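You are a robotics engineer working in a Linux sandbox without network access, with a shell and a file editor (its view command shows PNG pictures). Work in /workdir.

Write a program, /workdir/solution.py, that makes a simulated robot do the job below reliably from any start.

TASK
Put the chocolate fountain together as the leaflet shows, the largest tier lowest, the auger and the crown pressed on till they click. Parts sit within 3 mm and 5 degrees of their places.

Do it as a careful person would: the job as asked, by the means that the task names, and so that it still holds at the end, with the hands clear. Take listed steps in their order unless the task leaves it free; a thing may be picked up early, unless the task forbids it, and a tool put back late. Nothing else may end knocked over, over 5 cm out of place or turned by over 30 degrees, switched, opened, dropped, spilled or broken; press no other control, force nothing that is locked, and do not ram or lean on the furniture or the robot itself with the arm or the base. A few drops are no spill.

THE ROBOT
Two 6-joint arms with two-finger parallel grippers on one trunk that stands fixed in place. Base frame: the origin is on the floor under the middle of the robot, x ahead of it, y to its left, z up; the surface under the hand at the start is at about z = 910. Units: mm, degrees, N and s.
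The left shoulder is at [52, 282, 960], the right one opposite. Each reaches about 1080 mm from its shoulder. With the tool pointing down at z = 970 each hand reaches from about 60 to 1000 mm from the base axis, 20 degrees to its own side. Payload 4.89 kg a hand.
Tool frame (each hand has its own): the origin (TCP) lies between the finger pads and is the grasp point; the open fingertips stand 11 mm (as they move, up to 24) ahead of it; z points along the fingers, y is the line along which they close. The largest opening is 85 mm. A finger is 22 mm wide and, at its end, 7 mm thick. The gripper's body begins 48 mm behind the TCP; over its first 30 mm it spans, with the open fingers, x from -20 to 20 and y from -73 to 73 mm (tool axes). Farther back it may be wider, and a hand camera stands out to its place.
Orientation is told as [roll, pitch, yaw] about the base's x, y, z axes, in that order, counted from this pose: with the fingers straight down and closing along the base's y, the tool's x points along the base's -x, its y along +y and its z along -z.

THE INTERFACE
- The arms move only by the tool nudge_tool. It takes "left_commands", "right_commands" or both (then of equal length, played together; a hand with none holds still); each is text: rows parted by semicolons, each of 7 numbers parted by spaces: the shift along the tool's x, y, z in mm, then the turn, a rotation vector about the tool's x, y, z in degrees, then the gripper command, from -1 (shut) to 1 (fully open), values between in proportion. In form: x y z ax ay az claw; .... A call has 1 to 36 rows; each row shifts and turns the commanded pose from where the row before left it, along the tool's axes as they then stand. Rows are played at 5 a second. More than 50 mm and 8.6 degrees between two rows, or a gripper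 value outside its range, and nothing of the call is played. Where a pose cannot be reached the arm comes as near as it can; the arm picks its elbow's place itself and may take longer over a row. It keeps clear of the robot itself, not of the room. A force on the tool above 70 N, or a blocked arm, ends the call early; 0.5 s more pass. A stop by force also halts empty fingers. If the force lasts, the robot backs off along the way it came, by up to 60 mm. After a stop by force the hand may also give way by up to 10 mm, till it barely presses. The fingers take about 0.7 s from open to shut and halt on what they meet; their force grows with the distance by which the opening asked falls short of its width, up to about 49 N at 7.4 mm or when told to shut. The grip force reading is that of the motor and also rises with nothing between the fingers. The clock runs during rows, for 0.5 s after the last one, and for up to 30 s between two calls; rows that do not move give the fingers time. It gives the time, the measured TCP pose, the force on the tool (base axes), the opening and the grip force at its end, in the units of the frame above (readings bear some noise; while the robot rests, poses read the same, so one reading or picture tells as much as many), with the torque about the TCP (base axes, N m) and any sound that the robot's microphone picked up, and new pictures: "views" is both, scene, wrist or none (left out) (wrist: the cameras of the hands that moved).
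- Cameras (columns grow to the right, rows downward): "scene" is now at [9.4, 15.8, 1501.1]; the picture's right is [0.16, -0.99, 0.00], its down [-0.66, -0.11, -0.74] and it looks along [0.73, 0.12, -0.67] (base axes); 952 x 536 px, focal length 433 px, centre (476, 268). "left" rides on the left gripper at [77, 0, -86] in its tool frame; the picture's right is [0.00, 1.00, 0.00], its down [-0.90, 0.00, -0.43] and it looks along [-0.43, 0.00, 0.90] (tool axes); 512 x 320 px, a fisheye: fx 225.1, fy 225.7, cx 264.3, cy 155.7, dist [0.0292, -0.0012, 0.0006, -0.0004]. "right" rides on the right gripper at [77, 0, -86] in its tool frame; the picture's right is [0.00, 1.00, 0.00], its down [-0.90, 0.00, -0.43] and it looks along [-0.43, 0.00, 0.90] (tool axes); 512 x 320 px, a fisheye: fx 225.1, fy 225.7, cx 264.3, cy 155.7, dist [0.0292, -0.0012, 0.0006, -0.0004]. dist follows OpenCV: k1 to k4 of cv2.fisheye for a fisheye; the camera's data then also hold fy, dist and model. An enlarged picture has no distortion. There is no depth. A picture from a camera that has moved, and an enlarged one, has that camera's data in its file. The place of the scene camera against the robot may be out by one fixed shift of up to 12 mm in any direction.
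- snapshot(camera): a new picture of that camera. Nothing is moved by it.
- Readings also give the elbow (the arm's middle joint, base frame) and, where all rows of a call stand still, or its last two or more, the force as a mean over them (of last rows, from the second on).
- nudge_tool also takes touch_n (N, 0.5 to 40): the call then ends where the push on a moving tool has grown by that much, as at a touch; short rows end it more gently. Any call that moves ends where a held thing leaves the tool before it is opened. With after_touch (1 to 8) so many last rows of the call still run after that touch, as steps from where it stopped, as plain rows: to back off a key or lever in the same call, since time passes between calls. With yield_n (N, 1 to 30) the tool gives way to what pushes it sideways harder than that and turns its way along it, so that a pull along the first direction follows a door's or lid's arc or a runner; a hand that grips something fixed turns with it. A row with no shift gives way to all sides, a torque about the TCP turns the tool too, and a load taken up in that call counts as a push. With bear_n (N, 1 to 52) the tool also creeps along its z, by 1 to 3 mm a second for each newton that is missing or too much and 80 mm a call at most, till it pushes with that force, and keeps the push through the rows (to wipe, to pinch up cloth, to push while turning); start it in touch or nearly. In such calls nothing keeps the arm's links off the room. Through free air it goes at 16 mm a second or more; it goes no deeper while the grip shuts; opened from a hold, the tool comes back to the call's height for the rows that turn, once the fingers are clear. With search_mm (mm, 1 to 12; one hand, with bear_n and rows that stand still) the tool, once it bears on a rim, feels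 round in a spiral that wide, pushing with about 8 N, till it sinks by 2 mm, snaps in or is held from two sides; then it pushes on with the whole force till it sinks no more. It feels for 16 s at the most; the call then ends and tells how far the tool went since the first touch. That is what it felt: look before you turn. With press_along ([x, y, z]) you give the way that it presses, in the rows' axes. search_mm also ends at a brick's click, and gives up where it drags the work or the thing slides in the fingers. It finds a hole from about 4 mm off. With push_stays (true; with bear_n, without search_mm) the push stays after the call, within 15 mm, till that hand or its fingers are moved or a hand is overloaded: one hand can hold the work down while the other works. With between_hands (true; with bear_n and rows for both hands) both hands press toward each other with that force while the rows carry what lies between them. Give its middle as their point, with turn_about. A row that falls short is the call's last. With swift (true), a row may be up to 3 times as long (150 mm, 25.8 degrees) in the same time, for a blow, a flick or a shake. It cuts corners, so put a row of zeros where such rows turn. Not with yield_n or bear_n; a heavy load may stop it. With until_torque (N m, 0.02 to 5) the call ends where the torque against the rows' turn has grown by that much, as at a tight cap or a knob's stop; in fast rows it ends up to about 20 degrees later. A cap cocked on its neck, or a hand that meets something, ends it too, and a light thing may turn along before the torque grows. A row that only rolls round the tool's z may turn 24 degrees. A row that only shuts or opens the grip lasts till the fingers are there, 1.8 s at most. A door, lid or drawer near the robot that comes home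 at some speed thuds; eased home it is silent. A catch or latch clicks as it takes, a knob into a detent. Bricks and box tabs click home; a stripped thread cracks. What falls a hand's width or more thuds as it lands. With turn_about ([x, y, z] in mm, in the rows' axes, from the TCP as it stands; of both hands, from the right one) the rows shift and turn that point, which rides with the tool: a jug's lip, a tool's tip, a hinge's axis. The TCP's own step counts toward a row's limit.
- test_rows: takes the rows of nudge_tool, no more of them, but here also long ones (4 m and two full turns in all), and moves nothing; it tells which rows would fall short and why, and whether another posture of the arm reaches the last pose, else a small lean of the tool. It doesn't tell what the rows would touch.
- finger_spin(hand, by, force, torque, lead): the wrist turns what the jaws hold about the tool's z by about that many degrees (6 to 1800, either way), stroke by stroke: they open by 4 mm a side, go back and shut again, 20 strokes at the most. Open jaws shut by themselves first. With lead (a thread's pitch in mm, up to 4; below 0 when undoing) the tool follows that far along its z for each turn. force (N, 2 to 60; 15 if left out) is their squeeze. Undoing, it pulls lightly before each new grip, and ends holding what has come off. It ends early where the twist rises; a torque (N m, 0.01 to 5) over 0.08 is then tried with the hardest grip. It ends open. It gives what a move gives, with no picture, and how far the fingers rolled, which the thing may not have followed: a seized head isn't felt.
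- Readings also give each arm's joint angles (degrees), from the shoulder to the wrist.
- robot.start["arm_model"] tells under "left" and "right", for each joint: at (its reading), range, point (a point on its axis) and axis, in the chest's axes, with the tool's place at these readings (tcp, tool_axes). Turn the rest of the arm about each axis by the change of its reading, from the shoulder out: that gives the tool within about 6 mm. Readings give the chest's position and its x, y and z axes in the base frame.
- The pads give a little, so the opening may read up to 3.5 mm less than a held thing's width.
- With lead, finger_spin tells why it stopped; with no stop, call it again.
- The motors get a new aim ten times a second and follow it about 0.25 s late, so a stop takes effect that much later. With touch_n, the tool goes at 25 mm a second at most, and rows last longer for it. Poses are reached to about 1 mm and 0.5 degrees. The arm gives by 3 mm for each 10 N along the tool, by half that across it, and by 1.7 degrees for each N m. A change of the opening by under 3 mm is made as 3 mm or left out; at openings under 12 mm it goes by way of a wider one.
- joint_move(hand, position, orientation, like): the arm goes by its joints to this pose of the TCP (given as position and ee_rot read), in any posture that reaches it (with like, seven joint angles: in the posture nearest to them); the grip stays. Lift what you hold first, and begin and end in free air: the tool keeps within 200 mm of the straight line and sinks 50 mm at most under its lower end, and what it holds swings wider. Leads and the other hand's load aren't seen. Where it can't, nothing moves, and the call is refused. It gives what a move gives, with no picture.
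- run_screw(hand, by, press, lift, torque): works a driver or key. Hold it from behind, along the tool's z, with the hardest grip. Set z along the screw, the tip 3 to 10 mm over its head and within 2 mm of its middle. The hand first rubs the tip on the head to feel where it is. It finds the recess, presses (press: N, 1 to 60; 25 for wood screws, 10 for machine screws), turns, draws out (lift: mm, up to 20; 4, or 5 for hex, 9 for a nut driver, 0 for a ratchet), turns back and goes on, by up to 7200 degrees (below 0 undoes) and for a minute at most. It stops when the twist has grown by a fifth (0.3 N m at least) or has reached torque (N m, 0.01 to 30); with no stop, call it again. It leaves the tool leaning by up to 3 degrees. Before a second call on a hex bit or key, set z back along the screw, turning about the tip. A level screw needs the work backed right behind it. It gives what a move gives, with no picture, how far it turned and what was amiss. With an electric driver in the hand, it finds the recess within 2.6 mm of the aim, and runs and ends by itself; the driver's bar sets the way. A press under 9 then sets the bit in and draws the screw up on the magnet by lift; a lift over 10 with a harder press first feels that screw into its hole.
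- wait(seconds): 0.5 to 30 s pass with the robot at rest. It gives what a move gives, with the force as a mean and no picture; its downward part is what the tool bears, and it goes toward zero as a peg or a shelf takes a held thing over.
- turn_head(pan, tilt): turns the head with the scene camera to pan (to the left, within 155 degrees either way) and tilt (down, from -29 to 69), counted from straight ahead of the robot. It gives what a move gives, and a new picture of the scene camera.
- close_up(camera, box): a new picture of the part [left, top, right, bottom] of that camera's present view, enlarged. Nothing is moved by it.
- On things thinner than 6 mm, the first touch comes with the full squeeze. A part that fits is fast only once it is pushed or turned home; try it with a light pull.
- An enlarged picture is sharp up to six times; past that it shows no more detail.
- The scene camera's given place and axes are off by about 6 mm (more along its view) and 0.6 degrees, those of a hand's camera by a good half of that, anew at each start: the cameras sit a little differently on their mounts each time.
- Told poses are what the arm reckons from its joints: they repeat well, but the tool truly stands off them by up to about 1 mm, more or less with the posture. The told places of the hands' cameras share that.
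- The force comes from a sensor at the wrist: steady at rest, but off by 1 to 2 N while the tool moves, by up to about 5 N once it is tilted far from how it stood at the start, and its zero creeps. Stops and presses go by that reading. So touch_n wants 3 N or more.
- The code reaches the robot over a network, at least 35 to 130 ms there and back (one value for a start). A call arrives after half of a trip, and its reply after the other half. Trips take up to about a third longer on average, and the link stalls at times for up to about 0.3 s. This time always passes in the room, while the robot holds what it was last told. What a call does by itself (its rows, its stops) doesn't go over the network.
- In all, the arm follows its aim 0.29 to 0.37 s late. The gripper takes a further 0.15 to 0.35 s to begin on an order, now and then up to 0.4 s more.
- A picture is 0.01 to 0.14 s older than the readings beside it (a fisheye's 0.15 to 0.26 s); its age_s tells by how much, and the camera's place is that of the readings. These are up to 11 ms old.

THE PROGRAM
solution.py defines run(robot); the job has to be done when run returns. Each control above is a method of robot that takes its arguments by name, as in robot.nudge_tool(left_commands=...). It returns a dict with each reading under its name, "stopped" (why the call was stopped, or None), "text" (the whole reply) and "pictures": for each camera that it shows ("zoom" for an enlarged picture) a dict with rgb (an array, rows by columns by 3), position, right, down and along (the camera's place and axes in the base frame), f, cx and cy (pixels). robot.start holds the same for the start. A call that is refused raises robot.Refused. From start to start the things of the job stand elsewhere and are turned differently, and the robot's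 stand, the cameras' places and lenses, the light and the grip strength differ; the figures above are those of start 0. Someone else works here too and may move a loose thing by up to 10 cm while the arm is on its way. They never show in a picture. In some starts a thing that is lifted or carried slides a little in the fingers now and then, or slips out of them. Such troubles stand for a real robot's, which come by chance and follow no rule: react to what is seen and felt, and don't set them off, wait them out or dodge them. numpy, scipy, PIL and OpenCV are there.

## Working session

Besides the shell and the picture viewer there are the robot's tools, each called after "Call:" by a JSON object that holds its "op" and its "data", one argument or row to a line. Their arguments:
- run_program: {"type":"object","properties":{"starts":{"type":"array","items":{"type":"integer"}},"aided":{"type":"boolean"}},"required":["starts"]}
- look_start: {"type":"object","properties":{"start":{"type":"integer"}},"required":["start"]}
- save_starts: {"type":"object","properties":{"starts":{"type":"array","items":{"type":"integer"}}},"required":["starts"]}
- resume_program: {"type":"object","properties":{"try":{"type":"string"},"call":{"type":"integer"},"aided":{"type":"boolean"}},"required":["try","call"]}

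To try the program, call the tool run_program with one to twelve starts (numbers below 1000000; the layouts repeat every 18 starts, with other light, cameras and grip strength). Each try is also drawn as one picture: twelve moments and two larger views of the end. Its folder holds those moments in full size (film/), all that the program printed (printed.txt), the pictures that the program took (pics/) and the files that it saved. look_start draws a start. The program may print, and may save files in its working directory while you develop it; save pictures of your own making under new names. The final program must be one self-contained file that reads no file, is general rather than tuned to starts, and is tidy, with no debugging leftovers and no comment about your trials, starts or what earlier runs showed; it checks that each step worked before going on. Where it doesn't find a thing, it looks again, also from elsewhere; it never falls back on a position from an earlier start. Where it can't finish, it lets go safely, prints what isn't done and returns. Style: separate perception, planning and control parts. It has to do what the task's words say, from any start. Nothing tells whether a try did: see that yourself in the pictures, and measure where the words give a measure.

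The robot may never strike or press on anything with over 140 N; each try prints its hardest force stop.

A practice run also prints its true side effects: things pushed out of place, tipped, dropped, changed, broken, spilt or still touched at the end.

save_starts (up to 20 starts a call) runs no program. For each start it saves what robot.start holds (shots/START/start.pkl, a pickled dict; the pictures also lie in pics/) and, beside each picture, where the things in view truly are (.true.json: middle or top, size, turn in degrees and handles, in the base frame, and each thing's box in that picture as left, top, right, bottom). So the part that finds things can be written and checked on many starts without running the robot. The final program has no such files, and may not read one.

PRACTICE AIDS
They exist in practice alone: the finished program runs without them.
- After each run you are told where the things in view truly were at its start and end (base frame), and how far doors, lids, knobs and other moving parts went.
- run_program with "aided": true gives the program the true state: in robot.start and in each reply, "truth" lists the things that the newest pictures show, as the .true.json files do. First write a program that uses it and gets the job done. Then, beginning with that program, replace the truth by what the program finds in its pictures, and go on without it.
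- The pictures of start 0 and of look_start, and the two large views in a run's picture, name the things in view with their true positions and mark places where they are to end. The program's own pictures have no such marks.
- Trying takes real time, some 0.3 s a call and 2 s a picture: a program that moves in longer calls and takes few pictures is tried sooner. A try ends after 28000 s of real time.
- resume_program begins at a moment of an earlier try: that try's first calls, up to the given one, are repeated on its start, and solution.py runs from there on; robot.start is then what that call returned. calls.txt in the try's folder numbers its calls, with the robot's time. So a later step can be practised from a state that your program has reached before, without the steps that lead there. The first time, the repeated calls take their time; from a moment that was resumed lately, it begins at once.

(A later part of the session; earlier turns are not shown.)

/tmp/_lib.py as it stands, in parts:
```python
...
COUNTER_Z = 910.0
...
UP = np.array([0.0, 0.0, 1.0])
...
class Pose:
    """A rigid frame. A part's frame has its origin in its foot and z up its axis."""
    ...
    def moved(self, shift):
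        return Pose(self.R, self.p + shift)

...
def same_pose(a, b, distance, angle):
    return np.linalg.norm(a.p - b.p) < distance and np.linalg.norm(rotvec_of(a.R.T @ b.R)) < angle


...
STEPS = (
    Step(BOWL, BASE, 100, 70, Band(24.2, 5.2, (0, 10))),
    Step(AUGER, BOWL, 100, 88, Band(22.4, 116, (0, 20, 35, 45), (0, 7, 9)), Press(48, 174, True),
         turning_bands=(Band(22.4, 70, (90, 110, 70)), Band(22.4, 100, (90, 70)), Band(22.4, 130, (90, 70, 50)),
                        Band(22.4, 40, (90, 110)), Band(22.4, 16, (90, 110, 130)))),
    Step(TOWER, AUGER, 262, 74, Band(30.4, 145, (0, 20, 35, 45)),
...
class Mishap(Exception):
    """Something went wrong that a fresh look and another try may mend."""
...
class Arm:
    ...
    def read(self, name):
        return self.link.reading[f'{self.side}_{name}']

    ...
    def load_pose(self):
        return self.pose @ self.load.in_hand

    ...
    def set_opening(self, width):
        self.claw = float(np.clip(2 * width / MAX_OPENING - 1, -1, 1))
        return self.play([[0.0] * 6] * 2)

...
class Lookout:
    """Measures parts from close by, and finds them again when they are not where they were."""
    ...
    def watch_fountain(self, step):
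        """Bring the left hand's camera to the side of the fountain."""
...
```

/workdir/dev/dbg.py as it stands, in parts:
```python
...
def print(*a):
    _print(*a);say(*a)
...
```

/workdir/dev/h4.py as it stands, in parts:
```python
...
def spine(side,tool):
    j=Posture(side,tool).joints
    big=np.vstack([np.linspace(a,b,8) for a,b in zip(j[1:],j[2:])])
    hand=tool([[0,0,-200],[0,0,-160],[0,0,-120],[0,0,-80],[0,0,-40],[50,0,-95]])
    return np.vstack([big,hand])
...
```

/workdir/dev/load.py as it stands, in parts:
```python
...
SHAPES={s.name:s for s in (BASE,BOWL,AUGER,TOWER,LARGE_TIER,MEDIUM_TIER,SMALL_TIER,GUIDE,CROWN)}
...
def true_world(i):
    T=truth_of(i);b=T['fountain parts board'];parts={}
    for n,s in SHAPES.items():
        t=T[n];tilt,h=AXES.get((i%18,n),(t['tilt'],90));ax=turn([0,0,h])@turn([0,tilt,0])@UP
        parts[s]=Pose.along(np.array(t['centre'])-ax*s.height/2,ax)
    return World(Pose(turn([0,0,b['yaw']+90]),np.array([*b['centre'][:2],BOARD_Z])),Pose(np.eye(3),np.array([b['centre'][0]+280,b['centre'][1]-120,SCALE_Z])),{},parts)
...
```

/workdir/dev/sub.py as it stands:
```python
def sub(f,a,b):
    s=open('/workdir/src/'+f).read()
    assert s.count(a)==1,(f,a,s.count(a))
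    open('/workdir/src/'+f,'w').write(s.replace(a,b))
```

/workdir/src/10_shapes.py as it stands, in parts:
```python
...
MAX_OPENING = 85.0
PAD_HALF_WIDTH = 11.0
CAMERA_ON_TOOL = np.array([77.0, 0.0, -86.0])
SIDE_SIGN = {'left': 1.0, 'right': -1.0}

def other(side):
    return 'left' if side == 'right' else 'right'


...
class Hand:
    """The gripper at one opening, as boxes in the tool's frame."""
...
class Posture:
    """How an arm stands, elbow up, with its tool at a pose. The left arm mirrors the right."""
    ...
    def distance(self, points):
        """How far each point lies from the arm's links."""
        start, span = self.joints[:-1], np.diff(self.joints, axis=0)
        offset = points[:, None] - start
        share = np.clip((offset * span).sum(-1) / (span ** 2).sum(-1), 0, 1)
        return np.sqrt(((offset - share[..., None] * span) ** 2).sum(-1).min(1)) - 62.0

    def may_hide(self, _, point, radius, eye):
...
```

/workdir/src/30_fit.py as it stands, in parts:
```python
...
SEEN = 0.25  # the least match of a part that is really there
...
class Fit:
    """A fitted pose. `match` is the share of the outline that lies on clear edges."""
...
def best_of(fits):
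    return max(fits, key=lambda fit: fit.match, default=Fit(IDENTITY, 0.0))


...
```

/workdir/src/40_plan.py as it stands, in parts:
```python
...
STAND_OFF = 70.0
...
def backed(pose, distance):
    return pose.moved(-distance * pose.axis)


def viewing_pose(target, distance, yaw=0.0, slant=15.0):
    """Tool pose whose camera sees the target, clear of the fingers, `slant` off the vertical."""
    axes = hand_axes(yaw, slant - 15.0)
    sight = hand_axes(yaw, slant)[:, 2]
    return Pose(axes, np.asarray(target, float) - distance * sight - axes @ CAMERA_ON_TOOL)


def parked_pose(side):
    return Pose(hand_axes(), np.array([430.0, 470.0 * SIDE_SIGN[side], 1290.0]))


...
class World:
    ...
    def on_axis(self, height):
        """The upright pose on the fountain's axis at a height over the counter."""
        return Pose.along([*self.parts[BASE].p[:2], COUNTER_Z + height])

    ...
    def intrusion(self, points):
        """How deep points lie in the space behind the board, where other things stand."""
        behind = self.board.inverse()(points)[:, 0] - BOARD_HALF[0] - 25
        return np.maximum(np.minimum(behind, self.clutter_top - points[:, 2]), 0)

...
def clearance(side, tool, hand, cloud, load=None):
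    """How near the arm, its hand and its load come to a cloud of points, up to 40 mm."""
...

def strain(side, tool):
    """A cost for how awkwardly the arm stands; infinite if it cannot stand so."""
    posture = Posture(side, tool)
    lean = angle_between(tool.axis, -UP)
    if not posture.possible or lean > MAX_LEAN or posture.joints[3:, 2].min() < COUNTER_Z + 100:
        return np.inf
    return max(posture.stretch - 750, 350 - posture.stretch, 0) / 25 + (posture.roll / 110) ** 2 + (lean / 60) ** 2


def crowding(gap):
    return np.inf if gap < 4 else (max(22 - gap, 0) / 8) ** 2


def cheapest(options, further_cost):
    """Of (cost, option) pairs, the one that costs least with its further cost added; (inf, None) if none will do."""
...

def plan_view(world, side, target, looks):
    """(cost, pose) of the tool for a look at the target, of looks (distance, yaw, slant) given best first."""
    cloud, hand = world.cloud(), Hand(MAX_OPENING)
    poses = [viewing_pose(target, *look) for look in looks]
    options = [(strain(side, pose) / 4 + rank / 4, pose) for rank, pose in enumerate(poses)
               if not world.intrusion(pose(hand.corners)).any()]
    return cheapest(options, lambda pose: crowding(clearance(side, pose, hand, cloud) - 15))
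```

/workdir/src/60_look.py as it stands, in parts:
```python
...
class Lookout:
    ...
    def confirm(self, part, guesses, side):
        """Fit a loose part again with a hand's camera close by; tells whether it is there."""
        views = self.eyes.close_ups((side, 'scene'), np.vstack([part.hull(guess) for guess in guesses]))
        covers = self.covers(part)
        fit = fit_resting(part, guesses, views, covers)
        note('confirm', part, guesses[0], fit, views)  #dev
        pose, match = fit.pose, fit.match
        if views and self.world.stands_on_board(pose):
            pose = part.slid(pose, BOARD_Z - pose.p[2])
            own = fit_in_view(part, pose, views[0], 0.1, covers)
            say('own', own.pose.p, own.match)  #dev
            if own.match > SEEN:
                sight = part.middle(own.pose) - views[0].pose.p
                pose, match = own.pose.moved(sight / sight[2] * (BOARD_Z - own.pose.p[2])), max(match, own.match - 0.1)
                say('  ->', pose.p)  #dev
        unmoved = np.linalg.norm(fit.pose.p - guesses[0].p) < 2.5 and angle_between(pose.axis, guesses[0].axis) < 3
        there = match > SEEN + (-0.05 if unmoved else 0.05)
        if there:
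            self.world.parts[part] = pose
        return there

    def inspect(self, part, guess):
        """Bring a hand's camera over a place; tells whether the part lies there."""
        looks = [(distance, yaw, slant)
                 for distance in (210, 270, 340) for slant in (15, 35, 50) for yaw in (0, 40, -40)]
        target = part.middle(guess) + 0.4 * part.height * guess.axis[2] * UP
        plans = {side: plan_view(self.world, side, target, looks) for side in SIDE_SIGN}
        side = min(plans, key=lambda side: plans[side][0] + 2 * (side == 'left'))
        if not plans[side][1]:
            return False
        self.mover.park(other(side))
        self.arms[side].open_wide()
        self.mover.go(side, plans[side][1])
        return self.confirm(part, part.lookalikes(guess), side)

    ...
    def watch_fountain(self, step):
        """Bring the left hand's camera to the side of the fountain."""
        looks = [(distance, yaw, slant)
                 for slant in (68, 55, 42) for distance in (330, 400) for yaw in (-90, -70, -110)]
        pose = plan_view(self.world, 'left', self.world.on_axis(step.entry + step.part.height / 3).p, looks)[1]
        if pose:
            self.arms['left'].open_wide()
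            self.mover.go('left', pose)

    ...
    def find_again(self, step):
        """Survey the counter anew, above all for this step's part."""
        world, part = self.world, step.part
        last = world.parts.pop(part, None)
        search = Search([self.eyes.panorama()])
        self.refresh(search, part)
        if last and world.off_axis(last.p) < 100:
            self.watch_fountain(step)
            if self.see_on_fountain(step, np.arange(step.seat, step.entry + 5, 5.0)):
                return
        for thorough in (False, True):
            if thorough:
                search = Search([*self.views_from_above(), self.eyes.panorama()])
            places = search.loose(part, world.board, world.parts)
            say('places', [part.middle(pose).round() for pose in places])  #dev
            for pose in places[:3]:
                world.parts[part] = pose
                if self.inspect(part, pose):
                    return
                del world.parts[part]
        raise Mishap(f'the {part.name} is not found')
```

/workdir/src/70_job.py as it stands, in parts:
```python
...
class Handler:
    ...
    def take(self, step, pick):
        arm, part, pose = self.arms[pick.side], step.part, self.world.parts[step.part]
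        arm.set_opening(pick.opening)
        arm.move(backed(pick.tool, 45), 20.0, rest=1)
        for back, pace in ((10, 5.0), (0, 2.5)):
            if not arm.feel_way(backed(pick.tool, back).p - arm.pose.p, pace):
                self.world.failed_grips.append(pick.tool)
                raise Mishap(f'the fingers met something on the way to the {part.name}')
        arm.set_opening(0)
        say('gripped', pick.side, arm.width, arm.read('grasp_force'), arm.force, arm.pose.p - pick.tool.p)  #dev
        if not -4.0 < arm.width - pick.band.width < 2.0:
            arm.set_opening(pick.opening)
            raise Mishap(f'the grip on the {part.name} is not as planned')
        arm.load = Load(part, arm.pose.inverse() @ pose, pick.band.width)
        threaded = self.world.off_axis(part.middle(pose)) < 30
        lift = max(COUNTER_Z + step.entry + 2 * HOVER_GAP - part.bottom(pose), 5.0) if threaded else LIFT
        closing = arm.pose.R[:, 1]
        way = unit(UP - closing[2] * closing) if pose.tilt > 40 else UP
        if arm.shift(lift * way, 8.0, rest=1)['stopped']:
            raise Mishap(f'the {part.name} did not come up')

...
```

```bash
cd /workdir && dev/build.sh && cp -r src /tmp/src_v4a && cat > /tmp/e1.py <<'EOF'
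exec(open('/workdir/dev/sub.py').read())
sub('40_plan.py','''def strain(side, tool):
''','''def spine(side, tool):
    """Points along the middle of an arm and its hand."""
    joints = Posture(side, tool).joints
    hand = tool([[0, 0, z] for z in range(-200, 0, 40)] + [CAMERA_ON_TOOL * [0.65, 0, 1.1]])
    return np.vstack([np.linspace(a, b, 8) for a, b in zip(joints[1:], joints[2:])] + [hand])


def arm_clearance(side, tool, other_tools):
    """How near an arm comes to the other one with its tool at any of some poses."""
    gaps = [cdist(spine(side, tool), spine(other(side), pose)).min() for pose in other_tools]
    return min(gaps) - ARM_THICKNESS


def strain(side, tool):
''')
sub('10_shapes.py','''PAD_HALF_WIDTH = 11.0
''','''PAD_HALF_WIDTH = 11.0
ARM_THICKNESS = 124.0
''')
sub('10_shapes.py','''.sum(-1).min(1)) - 62.0
''','''.sum(-1).min(1)) - ARM_THICKNESS / 2
''')
sub('40_plan.py','''def plan_view(world, side, target, looks):
    """(cost, pose) of the tool for a look at the target, of looks (distance, yaw, slant) given best first."""
    cloud, hand = world.cloud(), Hand(MAX_OPENING)
    poses = [viewing_pose(target, *look) for look in looks]
    options = [(strain(side, pose) / 4 + rank / 4, pose) for rank, pose in enumerate(poses)
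               if not world.intrusion(pose(hand.corners)).any()]
    return cheapest(options, lambda pose: crowding(clearance(side, pose, hand, cloud) - 15))''',
'''def plan_view(world, side, target, looks, other_tools):
    """(cost, pose) of the tool for a look at the target, of looks (distance, yaw, slant) given best first.

    The arm leaves room for the other one to bring its tool to `other_tools`.
    """
    cloud, hand = world.cloud(), Hand(MAX_OPENING)
    poses = [viewing_pose(target, *look) for look in looks]
    options = [(strain(side, pose) / 4 + rank / 4, pose) for rank, pose in enumerate(poses)
               if not world.intrusion(pose(hand.corners)).any()]

    def further_cost(pose):
        return crowding(min(clearance(side, pose, hand, cloud), arm_clearance(side, pose, other_tools)) - 15)

    return cheapest(options, further_cost)''')
sub('60_look.py','''        plans = {side: plan_view(self.world, side, target, looks) for side in SIDE_SIGN}
''','''        plans = {side: plan_view(self.world, side, target, looks, [parked_pose(other(side))]) for side in SIDE_SIGN}
''')
sub('60_look.py','''        """Bring the left hand's camera to the side of the fountain."""
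        looks = [(distance, yaw, slant)
                 for slant in (68, 55, 42) for distance in (330, 400) for yaw in (-90, -70, -110)]
        pose = plan_view(self.world, 'left', self.world.on_axis(step.entry + step.part.height / 3).p, looks)[1]
        if pose:
''','''        """Bring the left hand's camera to the side of the fountain, out of the right arm's way."""
        looks = [(distance, yaw, slant) for yaws in ((-90, -70, -110), (-45, -135))
                 for slant in (68, 55, 42) for distance in (330, 400) for yaw in yaws]
        right, target = self.arms['right'], self.world.on_axis(step.entry + step.part.height / 3).p
        work = [right.pose]
        if right.load:
            drops = np.linspace(0, right.load_pose.p[2] - COUNTER_Z - step.seat, 4)
            work = [right.pose.moved(-drop * UP) for drop in drops]
            work.append(backed(work[-1], STAND_OFF))
        pose = plan_view(self.world, 'left', target, looks, work)[1]
        if pose:
''')
EOF
python3 /tmp/e1.py; cat src/35_find.py; grep -n "SEEN" src/30_fit.py | head; cat dev/shownote.py; cat dev/dbg.py
```

```text
# =============================================================================
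# Perception: searching a picture for a part
# =============================================================================

SUPPORTS = (BOARD_Z, COUNTER_Z, SCALE_Z)


class EdgeMap:
    """How much more than its surroundings each place of a view looks like an edge, by direction,
    and in three more layers how speckled, how white and how colourful it is."""

    directions = 12

    def __init__(self, view):
        self.view = view
        sight = view.pose.R @ [*(view.size / 2 - view.centre) / view.f, 1.0]
        self.shrink = min(1.0, 1.15 / view.scale_at(view.pose.p + sight * (BOARD_Z - view.pose.p[2]) / sight[2]))
        picture = cv2.resize(shades(view), None, fx=self.shrink, fy=self.shrink, interpolation=cv2.INTER_AREA)
        x, y = np.meshgrid(np.arange(-6.0, 7), np.arange(-6.0, 7))
        layers, slopes = [], []
        for angle in np.arange(self.directions) * np.pi / self.directions:
            along, across = x * np.cos(angle) + y * np.sin(angle), y * np.cos(angle) - x * np.sin(angle)
            kernel = across * np.exp(-0.5 * (across / 0.8) ** 2 - 0.5 * (along / 2.2) ** 2)
            slope = np.sqrt(cv2.filter2D(picture, -1, kernel / np.abs(kernel).sum()) ** 2 @ np.ones(3, np.float32))
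            slopes.append(cv2.GaussianBlur(slope, (0, 0), 4.0))
            clear = np.clip((slope / (slopes[-1] + 0.06) - 1.1) / 1.4, 0, 1)
            clear = cv2.GaussianBlur(cv2.dilate(clear, np.ones((3, 3))), (0, 0), 1.0)
            layers.append(clear - cv2.blur(clear, (45, 45)))
        speckle = np.min(slopes, axis=0)
        smooth = cv2.blur(picture, (3, 3))
        light = smooth.min(-1)
        layers += [np.minimum(speckle / np.percentile(speckle, 80), 1), np.minimum(light / np.percentile(light, 90), 1),
                   np.clip(4 * (0.8 - light / smooth.max(-1)), 0, 1)]
        self.rows = len(picture) + 2
        self.stack = np.vstack([np.pad(layer, 1) for layer in layers]).astype(np.float32)

    def values_at(self, points, layers, shifts):
        view = self.view
        local = [((points - view.pose.p) @ axis).astype(np.float32) + (shifts @ axis).astype(np.float32)[:, None]
                 for axis in view.pose.R.T]
        gain = float(view.f[0] * self.shrink) / np.maximum(local[2], 1.0)
        u, v = (local[k] * gain + float((view.centre[k] + 0.5) * self.shrink + 0.5) for k in (0, 1))
        v = np.clip(v, 0, self.rows - 1) + np.float32(layers * self.rows)
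        return cv2.remap(self.stack, u, v, cv2.INTER_NEAREST)

    def score(self, points, tangents, shifts, spacing):
        """The mean evidence along an outline, for each shift of it. Edges of one direction alone count little."""
        pixels = self.view.project(points)
        ahead = self.view.project(points + 0.05 * tangents) - pixels
        angles = np.arctan2(ahead[:, 1], ahead[:, 0])
        weights = even_weights(pixels, spacing * self.view.scale_at(points.mean(0)))
        main = np.angle(np.exp(2j * angles) @ weights) / 2
        groups = np.column_stack([np.cos(angles - main) ** 2, np.sin(angles - main) ** 2]) * weights[:, None]
        layers = np.round(angles / np.pi * self.directions) % self.directions
        means = self.values_at(points, layers, shifts) @ (groups / groups.sum(0)).astype(np.float32)
        return (means.mean(1) + means.min(1)) / 2

    def speckle(self, points, shifts):
        return self.values_at(points, self.directions, shifts).mean(1)

    def unlikeness(self, shape, pose, shifts):
        """How little the tones along the part's axis are those of white plastic, or of plain steel."""
        body = pose(np.linspace(0.15, 0.85, 7)[:, None] * shape.height * UP)
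        white, colourful = (self.values_at(body, self.directions + k, shifts).mean(1) for k in (1, 2))
        if shape.white:
            return 0.4 * (1 - white) + 0.3 * colourful
        return 0.3 * colourful + 0.15 * min(shape.height / 150, 1) * self.speckle(body, shifts)


def shifts_within(reach, pitch):
    steps = [np.arange(-r, r + 0.1, pitch) for r in np.broadcast_to(reach, 2)]
    return np.array([[x, y, 0.0] for x in steps[0] for y in steps[1]])


def find_slab(edges, half, middles):
    """The pose of a flat thing's top near one of some middles: four edges, plain inside and speckled outside."""
    corners = np.array([[1, 1, 0], [-1, 1, 0], [-1, -1, 0], [1, -1, 0]]) * [*half, 0]
    sides = np.roll(corners, -1, 0) - corners
    points = np.vstack([corners + sides * share for share in np.linspace(0.04, 0.96, 24)])
    tangents = np.tile(unit(sides), (24, 1))
    outward = 14 * np.cross(tangents, UP)
    shifts, found = shifts_within((100, 240), 3.0), []
    for yaw, middle in itertools.product(np.arange(-8, 8.1, 0.5), middles):
        pose = Pose(turn([0, 0, yaw]), np.array(middle, float))
        scores = edges.score(pose(points), tangents @ pose.R.T, shifts, 8.0)
        scores += edges.speckle(pose(points + outward), shifts) - edges.speckle(pose(points - outward), shifts)
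        found.append((scores.max(), pose.moved(shifts[scores.argmax()])))
    return max(found, key=lambda pair: pair[0])[1]


def resting(shape, rotation, place, support):
    """The pose of the part with its middle over a place and its lowest point on a support."""
    axis = rotation[:, 2]
    return Pose(rotation, np.array([*place[:2], support + shape.depth_below_middle(axis)]) - axis * shape.height / 2)


def likely_poses(shape, edges, region, tilts, support):
    """(score, pose) of the part resting on a support within a region (low and high xy), best first."""
    low, high = np.asarray(region, float)
    counts = np.ceil((high - low) / 150).astype(int)
    reach = (high - low) / counts / 2
    shifts, spacing = shifts_within(reach, 2.5), max(2.5, shape.bulk_radius / 11)
    found = []
    for rotation, tile in itertools.product(shape.attitudes(tilts), np.ndindex(*counts)):
        pose = resting(shape, rotation, low + (2 * np.array(tile) + 1) * reach, support)
        scores = edges.score(*shape.outline(pose, edges.view.pose.p, spacing), shifts, spacing)
        scores -= edges.unlikeness(shape, pose, shifts)
        for _ in range(2):
            found.append((float(scores.max()), pose.moved(shifts[scores.argmax()])))
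            scores[np.abs(shifts - shifts[scores.argmax()]).max(1) < 15] = -1
    return sorted(found, key=lambda pair: -pair[0])


def explained(shape, pose, eye, known):
    """Whether a known part stands where this one would be, or hides it."""
    body = pose(np.linspace(0.1, 0.9, 5)[:, None] * shape.height * UP)
    hidden = np.zeros(len(body), bool)
    for part, place in known.items():
        middle = place.inverse()(shape.middle(pose))
        if part is not BOWL and np.hypot(*middle[:2]) < part.radius and -8 < middle[2] < part.height + 8:
            return True
        points = body if part in (BASE, BOWL) else body + 60 * unit(body - eye)
        hidden |= part.hides(place.inverse()(points), place.inverse()(eye))
    return hidden.all()


def oddness(shape, pose, board):
    """A penalty for what loose parts seldom do: lie tipped, lie off the board, or float over it."""
    beyond = np.abs(board.inverse()(shape.middle(pose))[:2]) - BOARD_HALF
    floats = beyond.max() < -shape.radius and abs(shape.bottom(pose) - BOARD_Z) > 4
    return 0.04 * (pose.tilt > 3) + np.clip(beyond.max(), 0, 120) / 1500 + 0.15 * floats


class Search:
    """Looks for parts in some views, and lets further views help to judge what it finds.

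    `known` are the poses of the parts that are already accounted for.
    """

    def __init__(self, searched, further=()):
        self.maps = [EdgeMap(view) for view in searched]
        self.views = [*searched, *further]

    def board(self):
        return find_slab(self.maps[0], BOARD_HALF, [(480, 60, BOARD_Z), (680, 60, BOARD_Z)])

    def scale(self, board):
        return find_slab(self.maps[0], SCALE_HALF, [(board.p[0] + 290, board.p[1] - 100, SCALE_Z)])

    def candidates(self, shape, edges, region, tilts, support, known):
        chosen = []
        for _, pose in likely_poses(shape, edges, region, tilts, support)[:300]:
            same = [p for p in chosen if np.linalg.norm(shape.middle(p) - shape.middle(pose)) < 15]
            if len(same) < 3 and all(angle_between(p.axis, pose.axis) > 15 for p in same):
                if not explained(shape, pose, edges.view.pose.p, known):
                    chosen.append(pose)
            if len(chosen) == (10 if any(tilts) else 3):
                break
        return chosen

    def fits(self, shape, region, tilts, supports, known):
        """Fits of a part within a region (low and high xy), on each support in turn."""
        doubt, covers = Doubt(2.5, 1.5, 7.0 if any(tilts) else 0.8), list(known.items())
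        rough = [(fit_part(shape, pose, [edges.view], doubt, covers), edges) for edges in self.maps
                 for pose in self.candidates(shape, edges, region, tilts, supports[0], known)]
        found = []
        for first, edges in sorted(rough, key=lambda pair: -pair[0].match)[:3 + len(self.maps)]:
            eye = edges.view.pose.p
            sight = shape.middle(first.pose) - eye
            penalty = float(edges.unlikeness(shape, first.pose, np.zeros((1, 3)))[0])
            for support in supports:
                guess = first.pose.moved(sight / sight[2] * (support - shape.bottom(first.pose)))
                fit = fit_part(shape, guess, self.views, doubt, covers)
                if not explained(shape, fit.pose, eye, known):
                    found.append(Fit(fit.pose, fit.match - penalty))
        return found

    def standing(self, shape, board, height):
        """The best fit of the base or the bowl, upright at a height over the counter."""
        region = board.p[:2] + [[-160, -620], [200, -240]]
        return best_of(self.fits(shape, region, (0,), (COUNTER_Z + height,), {}))

    def vessels(self, board):
        """The poses of the jug and the cup that stand behind the board, and of their handles."""
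        found = {}
        for vessel, handle in HANDLES.items():
            body = best_of(self.fits(vessel, board.p[:2] + [[130, -450], [370, 450]], (0,), (COUNTER_Z,), {}))
            turned = best_of(fit_part(handle, pose, self.views, Doubt(0.5, 0.5, 0.1))
                             for pose in spun(handle, body.pose))
            say('vessel', vessel.name, body.pose.p, body.match, turned.match)  #dev
            if body.match + turned.match > 2 * SEEN:
                found.update({vessel: body.pose, handle: turned.pose})
        return found

    def loose(self, shape, board, known):
        """The places where a loose part may lie, best first."""

        def judged(region, tilts):
            return [Fit(fit.pose, fit.match - oddness(shape, fit.pose, board))
                    for fit in self.fits(shape, region, tilts, SUPPORTS, known)]

        region = board.p[:2] + [[-140, -560], [300, 400]]
        found = judged(region, (0,))
        if best_of(found).match > 0.3:
            region = best_of(found).pose.p[:2] + [[-30, -30], [30, 30]]
        places = []
        for fit in sorted(found + judged(region, shape.rests), key=lambda fit: -fit.match):
            if fit.match > 0.08 and all(np.linalg.norm(shape.middle(fit.pose) - shape.middle(p)) > 25 for p in places):
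                places.append(fit.pose)
        return places
7:SEEN = 0.25  # the least match of a part that is really there
155:    merit = {guess: sum(max(fit.match, SEEN) for fit in fits) for guess, fits in alone.items()}
182:    own = [(view, fit) for view, fit in own if fit.match > SEEN]
exec(open('/workdir/dev/load.py').read())
def load_note(run,k):
    N=pickle.load(open(glob.glob(f'/workdir/runs/{run}*/note{k:03d}.pkl')[0],'rb'))
    N['views']=[undump(v) for v in N['views']];N['fit']=Pose(*N['fit']);N['guess']=Pose(*N['guess']);N['part']=SHAPES[N['part']]
    N['parts']={SHAPES[n]:Pose(*p) for n,p in N['parts'].items()};N['hands']=[(Hand(w),Pose(R,p)) for w,R,p in N['hands']]
    return N
if __name__=='__main__':
    ims=[];plain='-p' in sys.argv;full='-f' in sys.argv
    for k in [int(a) for a in sys.argv[2:] if a[0]!='-']:
        N=load_note(sys.argv[1],k)
        for v in N['views']:
            if plain:
                h=v.rgb.shape[0];x=(v.rgb.shape[1]-h)//2;ims.append(cv2.resize(v.rgb[:,x:x+h],(420,420),interpolation=cv2.INTER_AREA))
            elif full:
                im=overlay(v,[(N['part'],N['fit'])],crop=False);h=v.rgb.shape[0];x=(v.rgb.shape[1]-h)//2;ims.append(cv2.resize(im[:,x:x+h],(420,420),interpolation=cv2.INTER_AREA))
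            else: ims.append(overlay(v,[(N['part'],N['fit'])],S=2,size=420))
    grid(ims,3)

import pickle,time
from PIL import Image
np.set_printoptions(precision=2,suppress=True,linewidth=200)
NAMES={'fountain motor base':'base','fountain bowl':'bowl','fountain tower':'tower','large tier':'large tier','medium tier':'medium tier','small tier':'small tier','auger guide':'guide','auger':'auger','fountain crown':'crown'}
SHAPES={s.name:s for s in (BASE,BOWL,AUGER,TOWER,LARGE_TIER,MEDIUM_TIER,SMALL_TIER,GUIDE,CROWN)}
_N=[0];_JOB=[None]
def say(*a):
    j=_JOB[0]
    with open('log.txt','a') as f: _print(f"[{j[0].count}]" if j else '',*[f'{x:.2f}' if isinstance(x,float) else x for x in a],file=f)
import builtins
_print=builtins.print
def print(*a):
    _print(*a);say(*a)
def _dump(v): return dict(camera=v.camera,rgb=v.rgb,R=v.pose.R,p=v.pose.p,f=v.f,c=v.centre)
def note(tag,part,guess,fit,views):
    _N[0]+=1
    say(f'#{_N[0]}',tag,part.name,fit.pose.p,'d',fit.pose.p-guess.p,'tilt',fit.pose.tilt,'m',fit.match,np.array(fit.by_view))
    j=_JOB[0]
    pickle.dump(dict(tag=tag,part=part.name,guess=(guess.R,guess.p),fit=(fit.pose.R,fit.pose.p),views=[_dump(v) for v in views],
        hands=[(a.width,a.pose.R,a.pose.p) for a in j[1].values()],parts={s.name:(p.R,p.p) for s,p in j[2].parts.items()}),open(f'note{_N[0]:03d}.pkl','wb'))
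_call=Link.call
def _counted(self,name,**k):
    self.count+=1
    r=_call(self,name,**k)
    if r.get('heard'): say('HEARD',r['heard'])
    if r.get('stopped') and 'changed by as much' not in r['stopped']: say('STOPPED',r['stopped'][:150])
    return r
Link.call=_counted;Link.count=0
def truth_of(reply): return {NAMES.get(t['name'],t['name']):t for t in reply['truth']}
def resumed(robot,run,k,seated):
    """state of an earlier run at its note k"""
    robot.start['pictures']={c:robot.snapshot(camera=c)['pictures'][c] for c in ('scene','left','right')}
    link=Link(robot);arms={s:Arm(link,s) for s in SIDE_SIGN};eyes=Eyes(link,arms)
    S=STATE
    eyes.mounts={c:Pose(np.array(R),np.array(p)) for c,(R,p) in S['mounts'].items()}
    world=World(Pose(*map(np.array,S['board'])),Pose(*map(np.array,S['scale'])),{},{SHAPES[n]:Pose(*map(np.array,p)) for n,p in S['parts'].items()})
    world.seated=[BASE]+[s.part for s in STEPS[:seated]]
    for a in arms.values(): a.claw=2*min(a.width,85)/85-1
    _JOB[0]=(link,arms,world)
    return Job(link,arms,eyes,world)
```

```bash
cd /workdir && sed -n 1,30p src/30_fit.py; grep -n -A6 "def best_of" src/*.py; grep -h "confirm" runs/03[34]*/log.txt runs/028*/log.txt | awk '{for(i=1;i<=NF;i++) if($i=="m") print $4, $(i+1)}' | sort | awk '{a[$1]=a[$1]" "$2} END{for(k in a) print k, substr(a[k],1,160)}'
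```

```text
# =============================================================================
# Perception: fitting a part's outline to the edges in pictures
# =============================================================================

SEEN = 0.25  # the least match of a part that is really there


@dataclass(frozen=True)
class Doubt:
    """How far off a guessed pose may be."""
    sideways: float
    height: float
    tilt: float

    def spread(self, shape):
        spin = 12.0 if shape.spins else 1e-3
        return np.array([self.sideways, self.sideways, self.height, self.tilt, self.tilt, spin])


@dataclass(frozen=True)
class Fit:
    """A fitted pose. `match` is the share of the outline that lies on clear edges."""
    pose: Pose
    match: float
    by_view: tuple = ()  #dev


def shades(view):
src/30_fit.py:139:def best_of(fits):
src/30_fit.py-140-    return max(fits, key=lambda fit: fit.match, default=Fit(IDENTITY, 0.0))
src/30_fit.py-141-
src/30_fit.py-142-
src/30_fit.py-143-def spun(shape, pose):
src/30_fit.py-144-    """The pose turned every way about its own axis, for a part on which that shows."""
src/30_fit.py-145-    return [pose @ Pose(turn([0, 0, spin]), np.zeros(3)) for spin in (range(0, 360, 30) if shape.spins else [0])]
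crown  0.05 0.08 0.35 0.38 0.39 0.40 0.42 0.42 0.42 0.43 0.45 0.45 0.46 0.47 0.53 0.57
small  0.38 0.39 0.39 0.40 0.41 0.42 0.42 0.43 0.43 0.44 0.44 0.47 0.48 0.50 0.56 0.60
guide  0.43 0.45 0.46 0.46 0.47 0.50 0.51 0.53 0.53 0.54 0.55 0.56 0.57 0.58 0.59 0.59 0.60 0.60 0.60 0.61 0.62 0.68 0.71 0.73 0.83
auger  0.09 0.10 0.11 0.11 0.11 0.11 0.11 0.11 0.11 0.12 0.12 0.12 0.12 0.13 0.13 0.13 0.13 0.13 0.14 0.14 0.14 0.14 0.14 0.15 0.15 0.16 0.16 0.16 0.16 0.16 0.16 0.16
large  0.34 0.41 0.42 0.42 0.44 0.45 0.46 0.48 0.48 0.57 0.57 0.60
tower  0.27 0.29 0.30 0.31 0.34 0.36 0.37 0.38 0.38 0.38 0.39 0.39 0.39 0.40 0.40 0.40 0.41 0.42 0.42 0.42 0.42 0.43 0.44 0.44 0.44 0.45 0.45 0.45 0.46 0.46 0.47 0.48
medium  0.33 0.34 0.38 0.45 0.49 0.51 0.56 0.56 0.60 0.66 0.67 0.68
bowl  0.38 0.42 0.46 0.46 0.47 0.47 0.48 0.48 0.49 0.49 0.50 0.51 0.51 0.52 0.54 0.55 0.55 0.57 0.57 0.59 0.59 0.60 0.60 0.60 0.67 0.67
```

```bash
cd /workdir && cat > /tmp/e2.py <<'EOF'
exec(open('/workdir/dev/sub.py').read())
sub('30_fit.py','''SEEN = 0.25  # the least match of a part that is really there
''','''SEEN = 0.25  # the least match of a part that is really there
SURE = 0.33  # a match that other things' edges do not give by chance
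''')
sub('60_look.py','''"""Fit a loose part again with a hand's camera close by; tells whether it is there."""''',
'''"""Fit a loose part again with a hand's camera close by; returns its match, 0 if it is not there."""''')
sub('60_look.py','''        there = match > SEEN + (-0.05 if unmoved else 0.05)
        if there:
            self.world.parts[part] = pose
        return there
''','''        if match < SEEN + (-0.05 if unmoved else 0.05):
            return 0.0
        self.world.parts[part] = pose
        return match
''')
sub('60_look.py','''"""Bring a hand's camera over a place; tells whether the part lies there."""''',
'''"""Bring a hand's camera over a place; returns the part's match there, 0 if it is not there."""''')
sub('60_look.py','''        if not plans[side][1]:
            return False
''','''        if not plans[side][1]:
            return 0.0
''')
sub('60_look.py','''        for thorough in (False, True):
''','''        doubtful = []
        for thorough in (False, True):
''')
sub('60_look.py','''                if self.inspect(part, pose):
                    return
                del world.parts[part]
        raise Mishap(f'the {part.name} is not found')''','''                match = self.inspect(part, pose)
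                if match > SURE:
                    return
                doubtful.append(Fit(world.parts.pop(part), match))
        if not best_of(doubtful).match:
            raise Mishap(f'the {part.name} is not found')
        world.parts[part] = best_of(doubtful).pose''')
sub('70_job.py','''            arm.set_opening(pick.opening)
            raise Mishap(f'the grip on the {part.name} is not as planned')''','''            self.world.failed_grips.append(pick.tool)
            arm.set_opening(pick.opening)
            raise Mishap(f'the grip on the {part.name} is not as planned')''')
EOF
python3 /tmp/e2.py; dev/build.sh dev/dbg.py; cat dev/load.py; cat dev/tail_drop.py dev/tail_x.py; cat dev/brief.sh; ls runs | tail -20
```

```text
import glob,json,os,sys,time,pickle
import numpy as np
from PIL import Image
np.set_printoptions(precision=2,suppress=True,linewidth=200)
SRC=''.join(open(f).read() for f in sorted(glob.glob('/workdir/src/*.py')))
open('/tmp/_lib.py','w').write(SRC)
say=lambda *a:None;note=say
exec(compile(SRC,'/tmp/_lib.py','exec'),globals())
def pic(fn):
    d=json.load(open(fn[:-4]+'.json')); d['rgb']=np.array(Image.open(fn).convert('RGB')); return d
def undump(d,mounts=None):
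    v=View(d['camera'],dict(rgb=d['rgb'],right=d['R'][:,0],down=d['R'][:,1],along=d['R'][:,2],position=d['p'],f=d['f'][0],cx=d['c'][0]+.5,cy=d['c'][1]+.5))
    if mounts: v.pose=v.told@Pose(*mounts[d['camera']])
    return v
SHAPES={s.name:s for s in (BASE,BOWL,AUGER,TOWER,LARGE_TIER,MEDIUM_TIER,SMALL_TIER,GUIDE,CROWN)}
def overlay(v,items,S=1,crop=True,size=None):
    im=cv2.resize((255*(v.rgb/255.)**0.8).astype(np.uint8),None,fx=S,fy=S,interpolation=cv2.INTER_CUBIC);allp=[]
    for shape,pose in items:
        P,T=shape.outline(pose,v.pose.p,2.0);u=(v.project(P)+.5)*S-.5;allp.append(u)
        for x,y in u: cv2.circle(im,(int(x*16),int(y*16)),10,(255,0,0),-1,cv2.LINE_AA,4)
    if crop:
        u=np.vstack(allp);c=(u.min(0)+u.max(0))/2;h=(u.max(0)-u.min(0)).max()/2*1.15
        size=size or 400
        M=np.array([[size/2/h,0,size/2-c[0]*size/2/h],[0,size/2/h,size/2-c[1]*size/2/h]])
        im=cv2.warpAffine(im,M,(size,size),flags=cv2.INTER_AREA)
    return im
def grid(ims,cols,out='/workdir/pics/a.png'):
    H=max(i.shape[0] for i in ims);W=max(i.shape[1] for i in ims);M=np.zeros((H*((len(ims)+cols-1)//cols),W*cols,3),np.uint8)
    for k,i in enumerate(ims): M[k//cols*H:k//cols*H+i.shape[0],k%cols*W:k%cols*W+i.shape[1]]=i
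    Image.fromarray(M).save(out)
NAMES={'fountain motor base':'base','fountain bowl':'bowl','fountain tower':'tower','large tier':'large tier','medium tier':'medium tier','small tier':'small tier','auger guide':'guide','auger':'auger','fountain crown':'crown'}
def truth_of(i):
    f=glob.glob(f'/workdir/shots/{i%18}/**/*scene*.true.json',recursive=True)[0]
    T=json.load(open(f)); T=T if isinstance(T,list) else T['things']
    return {NAMES.get(t['name'],t['name']):t for t in T}
AXES={(1,'tower'):(90,-3),(3,'tower'):(90,0),(8,'tower'):(90,0),(13,'tower'):(90,0),(7,'tower'):(90,-22),(0,'guide'):(26,0),(11,'guide'):(58,-40),(15,'guide'):(90,2),(17,'crown'):(20,90)}
def true_world(i):
    T=truth_of(i);b=T['fountain parts board'];parts={}
    for n,s in SHAPES.items():
        t=T[n];tilt,h=AXES.get((i%18,n),(t['tilt'],90));ax=turn([0,0,h])@turn([0,tilt,0])@UP
        parts[s]=Pose.along(np.array(t['centre'])-ax*s.height/2,ax)
    return World(Pose(turn([0,0,b['yaw']+90]),np.array([*b['centre'][:2],BOARD_Z])),Pose(np.eye(3),np.array([b['centre'][0]+280,b['centre'][1]-120,SCALE_Z])),{},parts)
def survey(s):
    D=pickle.load(open(f'/workdir/runs/010_start{s}/data.pkl','rb'))
    return D['truth'],[undump(v,D['mounts']) for v in D['cal']]
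SURVEYS=(18,19,20,21,23,24,25,26,29,31,33,35)
# practice only: the fingers are opened on purpose part of the way along a carry
import os
_rng=np.random.default_rng();_DROPS={}
_line_up=Handler.line_up
def _dropping(self,step):
    if _DROPS.get(step.part.name,0)>0:
        _DROPS[step.part.name]-=1
        arm=self.arms['right'];hover=plan_insertion(self.world,step,arm.load.in_hand)[1]
        corners=plan_route(self.world,'right',arm.pose,hover.moved(15*UP),arm.width,arm.load)
        poses=[p for a,b in zip([arm.pose]+corners,corners) for p in between('right',a,b,40.0)]
        ok=[k for k,p in enumerate(poses) if self.world.off_axis(step.part.middle(p@arm.load.in_hand))>CLEAR]
        k=int(_rng.choice(ok));k=max(k-1,0);rows=[];here=arm.pose;claw=2*min(arm.load.width+10,85)/85-1
        for n,p in enumerate(poses[:k+4][:36]):
            d=here.inverse()@p;here=p;rows.append(' '.join(f'{v:.3f}' for v in (*d.p,*rotvec_of(d.R),claw if n>=k-1 else -1)))
        self.arms['right'].link.call('nudge_tool',views='none',right_commands=';'.join(rows));arm.claw=claw
        print('DROP',step.part.name,k,len(poses),(poses[min(k+1,len(poses)-1)]@arm.load.in_hand).p.round())
        raise Slip('dropped on purpose')
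    _line_up(self,step)
Handler.line_up=_dropping
_run=run
def run(robot):
    _DROPS.update(WANT);_run(robot)
CLEAR=170;WANT={'auger':2,'tower':1};STEPS=STEPS[:3]
#!/bin/bash
for d in "$@"; do echo "##### $d"; f=$d/log.txt; [ -f $f ] || f=$d/printed.txt; grep -E "${P:-attempt|STOPPED|lower.*False|Not done|together|pressed|put down|places|moved}" $f | grep -v "held thing left" | cut -c1-${W:-130}; done
030_start2016
030_start2024
030_start2027
031_start2027
032_start2027
033_start2016
033_start2019
033_start2022
033_start2024
033_start2027
033_start2033
034_start2034
034_start2036
034_start2038
034_start2039
034_start2041
034_start2043
034_start2045
034_start2048
035_start2048
```

```bash
cd /workdir && sed -n 30,212p src/30_fit.py; cat > dev/h5.py <<'EOF'
exec(open('/workdir/dev/shownote.py').read().split("if __name__")[0])
class A: pass
class M:
    def go(self,side,pose): self.pose=pose
chg=0;n=0
for f in sorted(glob.glob('runs/028*/note*.pkl')+glob.glob('runs/026*/note*.pkl')+glob.glob('runs/034*/note*.pkl')):
    N=pickle.load(open(f,'rb'))
    if N['tag'] not in('held','see'): continue
    l,r=[Pose(R,p) for w,R,p in N['hands']]
    st=[s for s in STEPS if s.part.name==N['part']][0]
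    w=true_world(int(f.split('start')[1].split('/')[0]));w.parts.update({SHAPES[k]:Pose(*p) for k,p in N['parts'].items()})
    R=A();R.pose=r;R.load=N['tag']=='held';R.load_pose=Pose(*N['fit']);L=A();L.open_wide=lambda:None
    m=M();m.pose=None;m.arms={'left':L,'right':R};m.world=w
    Lookout(None,m).watch_fountain(st);n+=1
    if m.pose is None or not same_pose(m.pose,l,15,3):
        print(f[5:],N['tag'],N['part'],l.p.round(),None if m.pose is None else (m.pose.p.round(),round(arm_clearance('left',m.pose,[r]))),round(arm_clearance('left',l,[r])))
print(n)
EOF
python3 dev/h5.py
```

```text
def shades(view):
    """The picture, smoothed and with its dark tones spread."""
    if 'shades' not in view.cache:
        view.cache['shades'] = cv2.GaussianBlur(np.sqrt(view.rgb.astype(np.float32) + 8), (0, 0), 0.6)
    return view.cache['shades']


def edges_across(view, pixels, tangents, reach, scale):
    """For each pixel, the offsets (in pixels) and clearness (0 to 1) of the best edges across its tangent."""
    window = int(max(6, 2.0 * scale))
    offsets = np.arange(-int(reach) - window, int(reach) + window + 1, dtype=np.float32)
    normals = tangents[:, ::-1] * [-1, 1]
    lines = (pixels[:, None] + offsets[:, None] * normals[:, None]).astype(np.float32)
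    colour = 0
    for along in np.linspace(-1, 1, 5) * max(2.5, 0.8 * scale):
        at = lines + (along * tangents[:, None]).astype(np.float32)
        colour = colour + cv2.remap(shades(view), at, None, cv2.INTER_LINEAR, borderMode=cv2.BORDER_REPLICATE) / 5
    slope = np.linalg.norm(colour[:, 2:] - colour[:, :-2], axis=-1)
    usual = cv2.blur(slope, (2 * window + 1, 1)) + 0.12
    left, mid, right = (slope[:, window - 1 + k:slope.shape[1] - window + k + 1][:, :-1] for k in (-1, 0, 1))
    usual = usual[:, window - 1:window - 1 + mid.shape[1]]
    clear = np.where((mid > left) & (mid >= right), np.clip((mid / usual - 1.1) / 1.4, 0, 1), 0)
    place = offsets[window:window + mid.shape[1]] + (right - left) / (2 * np.maximum(2 * mid - left - right, 1e-6))
    best = np.argsort(-clear - 1e-3 * mid * (clear > 0), axis=1)[:, :4]
    return np.take_along_axis(place, best, 1), np.take_along_axis(clear, best, 1)


def even_weights(pixels, spacing):
    """Weights under which each stretch of an outline's picture counts once, however it is foreshortened."""
    x, y = (pixels / spacing).astype(np.float32).T
    return 1 / (np.maximum(1 - ((x - x[:, None]) ** 2 + (y - y[:, None]) ** 2) / 2, 0).sum(1) / 2)


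def measure(shape, pose, view, reach, covers):
    """How the outline's points move with the pose, and where edges lie across them (in mm)."""
    eye, middle = view.pose.p, shape.middle(pose)
    if not view.shows(view.project(middle), -shape.bulk_radius * view.scale_at(middle)):
        return None
    spacing = max(1.2, shape.radius / 25, shape.height / 70)
    points, tangents = shape.outline(pose, eye, spacing)
    keep = view.shows(view.project(points), 3)
    for cover, place in covers:
        if cover.may_hide(place, middle, shape.bulk_radius, eye):
            keep &= ~cover.hides(place.inverse()(points), place.inverse()(eye))
    if keep.sum() < 25:
        return None
    points, tangents = points[keep], tangents[keep]
    pixels = view.project(points)
    ahead = unit(view.project(points + 0.05 * tangents) - pixels)
    across = unit(np.cross(points - eye, tangents))
    gain = ((view.project(points + 0.05 * across) - pixels) * ahead[:, ::-1] * [-1, 1]).sum(1) / 0.05
    scale = view.scale_at(middle)
    offsets, clear = edges_across(view, pixels, ahead, max(reach * scale, 4), scale)
    motion = np.hstack([across, np.radians(np.cross(points - middle, across) @ pose.R)])
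    blur = np.full(len(points), max(0.22, 0.7 / scale, shape.radius / 250))
    return motion, offsets / gain[:, None], clear, blur, even_weights(pixels, spacing * scale)


def agreement(shifts, offsets, clear, blur):
    """How well each shifted outline point meets each of its edges."""
    return clear * np.exp(-0.5 * ((shifts[..., None] - offsets) / blur[:, None]) ** 2)


def best_change(motion, offsets, clear, blur, weights, spread, home, tries):
    """The small change of pose that brings most of the outline onto edges, held loosely to `home`."""
    changes = np.random.default_rng(0).normal(size=(tries, 6)) * spread * 0.8
    changes[0] = 0
    widths = (1.0, 0.7, 0.5, 0.35, 0, 0, 0) if tries > 1 else (0.35, 0, 0, 0)
    stiffness = 6.0 / spread ** 2
    clear = clear * (weights / weights.mean())[:, None]

    def merit(width):
        on_edges = agreement(changes @ motion.T, offsets, clear, np.maximum(blur, width)).max(-1).sum(1)
        return on_edges - 0.5 * (stiffness * (changes - home) ** 2).sum(1) * 0.3

    changes = changes[np.argsort(-merit(1.0))[:16]]
    for width in widths:
        soft = np.maximum(blur, width)
        weight = agreement(changes @ motion.T, offsets, clear, soft)
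        nearest = weight.argmax(-1)[..., None]
        target = np.take_along_axis(np.broadcast_to(offsets, weight.shape), nearest, -1)[..., 0]
        weight = np.take_along_axis(weight, nearest, -1)[..., 0] / soft ** 2
        normal = np.einsum('ni,sn,nj->sij', motion, weight, motion, optimize=True) + np.diag(stiffness)
        changes = np.linalg.solve(normal, ((weight * target) @ motion + stiffness * home)[..., None])[..., 0]
    return changes[merit(0).argmax()]


def fit_part(shape, guess, views, doubt, covers=()):
    """Fit a part's pose near a guess. `covers` are (solid, pose) that may hide some of it."""
    spread = doubt.spread(shape)
    reach = float(np.clip(2 * max(doubt.sideways, doubt.height / 2, np.radians(doubt.tilt) * shape.height / 2), 2, 10))
    pose, total = guess, np.zeros(6)
    for narrowing, tries in ((1.0, 300), (0.4, 60), (0.2, 1), (0.2, 0)):
        measured = [measure(shape, pose, view, max(reach * narrowing, 2.0), covers) for view in views]
        if not any(measured):
            return Fit(guess, 0.0)
        columns = [np.concatenate(column) for column in zip(*filter(None, measured))]
        if not tries:
            break
        change = best_change(*columns, spread, -total, tries)
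        total += change
        middle = shape.middle(pose)
        pose = pose.turned(turn(pose.R @ change[3:]), middle).moved(change[:3])
    motion, offsets, clear, blur, weights = columns
    match = agreement(np.zeros(len(motion)), offsets, clear, blur).max(-1) @ weights / (weights.sum() + 20)
    return Fit(pose, float(match), tuple(agreement(np.zeros(len(m[0])), *m[1:4]).max(-1) @ m[4] / (m[4].sum() + 20) if m else 0 for m in measured))  #dev
    return Fit(pose, float(match))


def best_of(fits):
    return max(fits, key=lambda fit: fit.match, default=Fit(IDENTITY, 0.0))


def spun(shape, pose):
    """The pose turned every way about its own axis, for a part on which that shows."""
    return [pose @ Pose(turn([0, 0, spin]), np.zeros(3)) for spin in (range(0, 360, 30) if shape.spins else [0])]


def fit_resting(shape, guesses, views, covers):
    """Fit a part that lies on the counter or the board; what nearly stands upright is set upright.

    The guesses, the likeliest first, are judged in each view alone, as the cameras may disagree by some mm.
    """
    doubt = Doubt(3.0, 1.5, 5.0)
    alone = {guess: [fit_part(shape, guess, [view], doubt, covers) for view in views] for guess in guesses}
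    merit = {guess: sum(max(fit.match, SEEN) for fit in fits) for guess, fits in alone.items()}
    merit[guesses[0]] += 0.05
    best = max(merit, key=merit.get)
    starts = [best] + [fit.pose for fit in alone[best]]
    fit = best_of(fit_part(shape, start, views, doubt, covers) for start in starts)
    fit = best_of([fit, fit_part(shape, fit.pose, views, Doubt(1.5, 1.5, 3.0), covers)])
    if fit.pose.tilt < 1.5:
        upright = fit.pose.turned(swing(fit.pose.axis, UP), shape.middle(fit.pose))
        fit = fit_part(shape, upright, views, Doubt(1.0, 1.0, 0.3), covers)
    return fit


def fit_in_view(shape, guess, view, tilt, covers):
    """Fit a part in one view whose camera may stand some mm off."""
    level = swing(UP, unit(shape.middle(guess) - view.pose.p))
    shifts = [level @ [x, y, 0] for x in (0, -4, 4) for y in (0, -4, 4)]
    fits = [fit_part(shape, guess.moved(shift), [view], Doubt(1.6, 1.6, tilt), covers) for shift in shifts]
    return max(fits, key=lambda fit: fit.match - 0.006 * np.linalg.norm(fit.pose.p - guess.p))


def triangulate(shape, rough, views, tilt, covers):
    """Refine a fit to where the lines of sight cross, each view being fitted alone.

    Returns the fit, and (view, pose) for each view that shows the part.
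    """
    own = [(view, fit_in_view(shape, rough.pose, view, tilt, covers)) for view in views]
    say('   own', *[f'{view.camera} {fit.pose.p - rough.pose.p} {fit.match:.2f}' for view, fit in own])  #dev
    own = [(view, fit) for view, fit in own if fit.match > SEEN]
    poses = [rough.pose] + [fit.pose for _, fit in own]
    middles, axes = np.array([shape.middle(pose) for pose in poses]), np.array([pose.axis for pose in poses])
    sights = [unit(shape.middle(fit.pose) - view.pose.p) for view, fit in own]
    across = np.array([np.eye(3)] + [np.eye(3) - 0.97 * np.outer(sight, sight) for sight in sights])
    trust = np.array([0.03] + [fit.match for _, fit in own]) ** 2
    misses = np.zeros(len(poses))
    for _ in range(4):
        weights = across * (trust / (1 + (misses / 2.5) ** 2))[:, None, None]
        middle, axis = (np.linalg.solve(weights.sum(0), np.einsum('nij,nj->i', weights, v)) for v in (middles, axes))
        misses = np.linalg.norm(np.einsum('nij,nj->ni', across, middles - middle), axis=1)
    pose = correction(rough.pose, Pose.along(middle - unit(axis) * shape.height / 2, unit(axis))) @ rough.pose
    agreeing = sorted((fit.match for (_, fit), miss in zip(own, misses[1:]) if miss < 4), reverse=True)
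    return Fit(pose, max([rough.match, *agreeing[1:]])), [(view, fit.pose) for view, fit in own]


def fit_near(shape, guesses, views, doubt, covers):
    """The best fit of a part near some guesses, in views from different sides."""
    rough = best_of(fit_part(shape, guess, views, doubt, covers) for guess in guesses)
    return triangulate(shape, rough, views, 1.5, covers)[0]


def agree_on(shape, guess, views, covers):
    """Fit an upright part of known height.

    Returns the fit, and by camera the shift that makes that camera show the part there.
    """
    rough = fit_part(shape, guess, views, Doubt(2.5, 1.0, 0.01), covers)
    fit, own = triangulate(shape, rough, views, 0.01, covers)
    pose = guess.moved((fit.pose.p - guess.p) * [1, 1, 0])
034_start2036/note014.pkl held auger [ 649.  -36. 1201.] (array([ 561.,   14., 1228.]), 58) -6
034_start2036/note015.pkl see auger [ 649.  -36. 1201.] (array([ 561.,   14., 1228.]), 46) -33
034_start2048/note024.pkl held tower [ 530.  -91. 1363.] None 14
034_start2048/note025.pkl see tower [ 530.  -91. 1363.] (array([ 348., -101., 1392.]), 32) -33
034_start2048/note026.pkl see tower [ 530.  -91. 1363.] (array([ 348., -101., 1392.]), 32) -33
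034_start2048/note027.pkl see tower [ 530.  -91. 1363.] (array([ 348., -101., 1392.]), 32) -33
034_start2048/note028.pkl see tower [ 530.  -91. 1363.] (array([ 348., -101., 1392.]), 32) -33
034_start2048/note029.pkl see tower [ 530.  -91. 1363.] (array([ 348., -101., 1392.]), 32) -33
034_start2048/note030.pkl see tower [ 530.  -91. 1363.] (array([ 348., -101., 1392.]), 32) -33
596
```

```bash
cd /workdir && cat > /tmp/e3.py <<'EOF'
exec(open('/workdir/dev/sub.py').read())
sub('60_look.py','''        looks = [(distance, yaw, slant) for yaws in ((-90, -70, -110), (-45, -135))
                 for slant in (68, 55, 42) for distance in (330, 400) for yaw in yaws]
''','''        near = itertools.product((68, 55, 42), (330, 400), (-90, -70, -110))
        wide = itertools.product((68, 55, 42), (330, 400, 480), (-90, -45, -135))
        looks = [(distance, yaw, slant) for slant, distance, yaw in (*near, *wide)]
''')
EOF
python3 /tmp/e3.py; python3 dev/h5.py
```

```text
034_start2036/note014.pkl held auger [ 649.  -36. 1201.] (array([ 561.,   14., 1228.]), 58) -6
034_start2036/note015.pkl see auger [ 649.  -36. 1201.] (array([ 561.,   14., 1228.]), 46) -33
034_start2048/note024.pkl held tower [ 530.  -91. 1363.] (array([ 295.,  -48., 1422.]), 112) 14
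034_start2048/note025.pkl see tower [ 530.  -91. 1363.] (array([ 348., -101., 1392.]), 32) -33
034_start2048/note026.pkl see tower [ 530.  -91. 1363.] (array([ 348., -101., 1392.]), 32) -33
034_start2048/note027.pkl see tower [ 530.  -91. 1363.] (array([ 348., -101., 1392.]), 32) -33
034_start2048/note028.pkl see tower [ 530.  -91. 1363.] (array([ 348., -101., 1392.]), 32) -33
034_start2048/note029.pkl see tower [ 530.  -91. 1363.] (array([ 348., -101., 1392.]), 32) -33
034_start2048/note030.pkl see tower [ 530.  -91. 1363.] (array([ 348., -101., 1392.]), 32) -33
596
```

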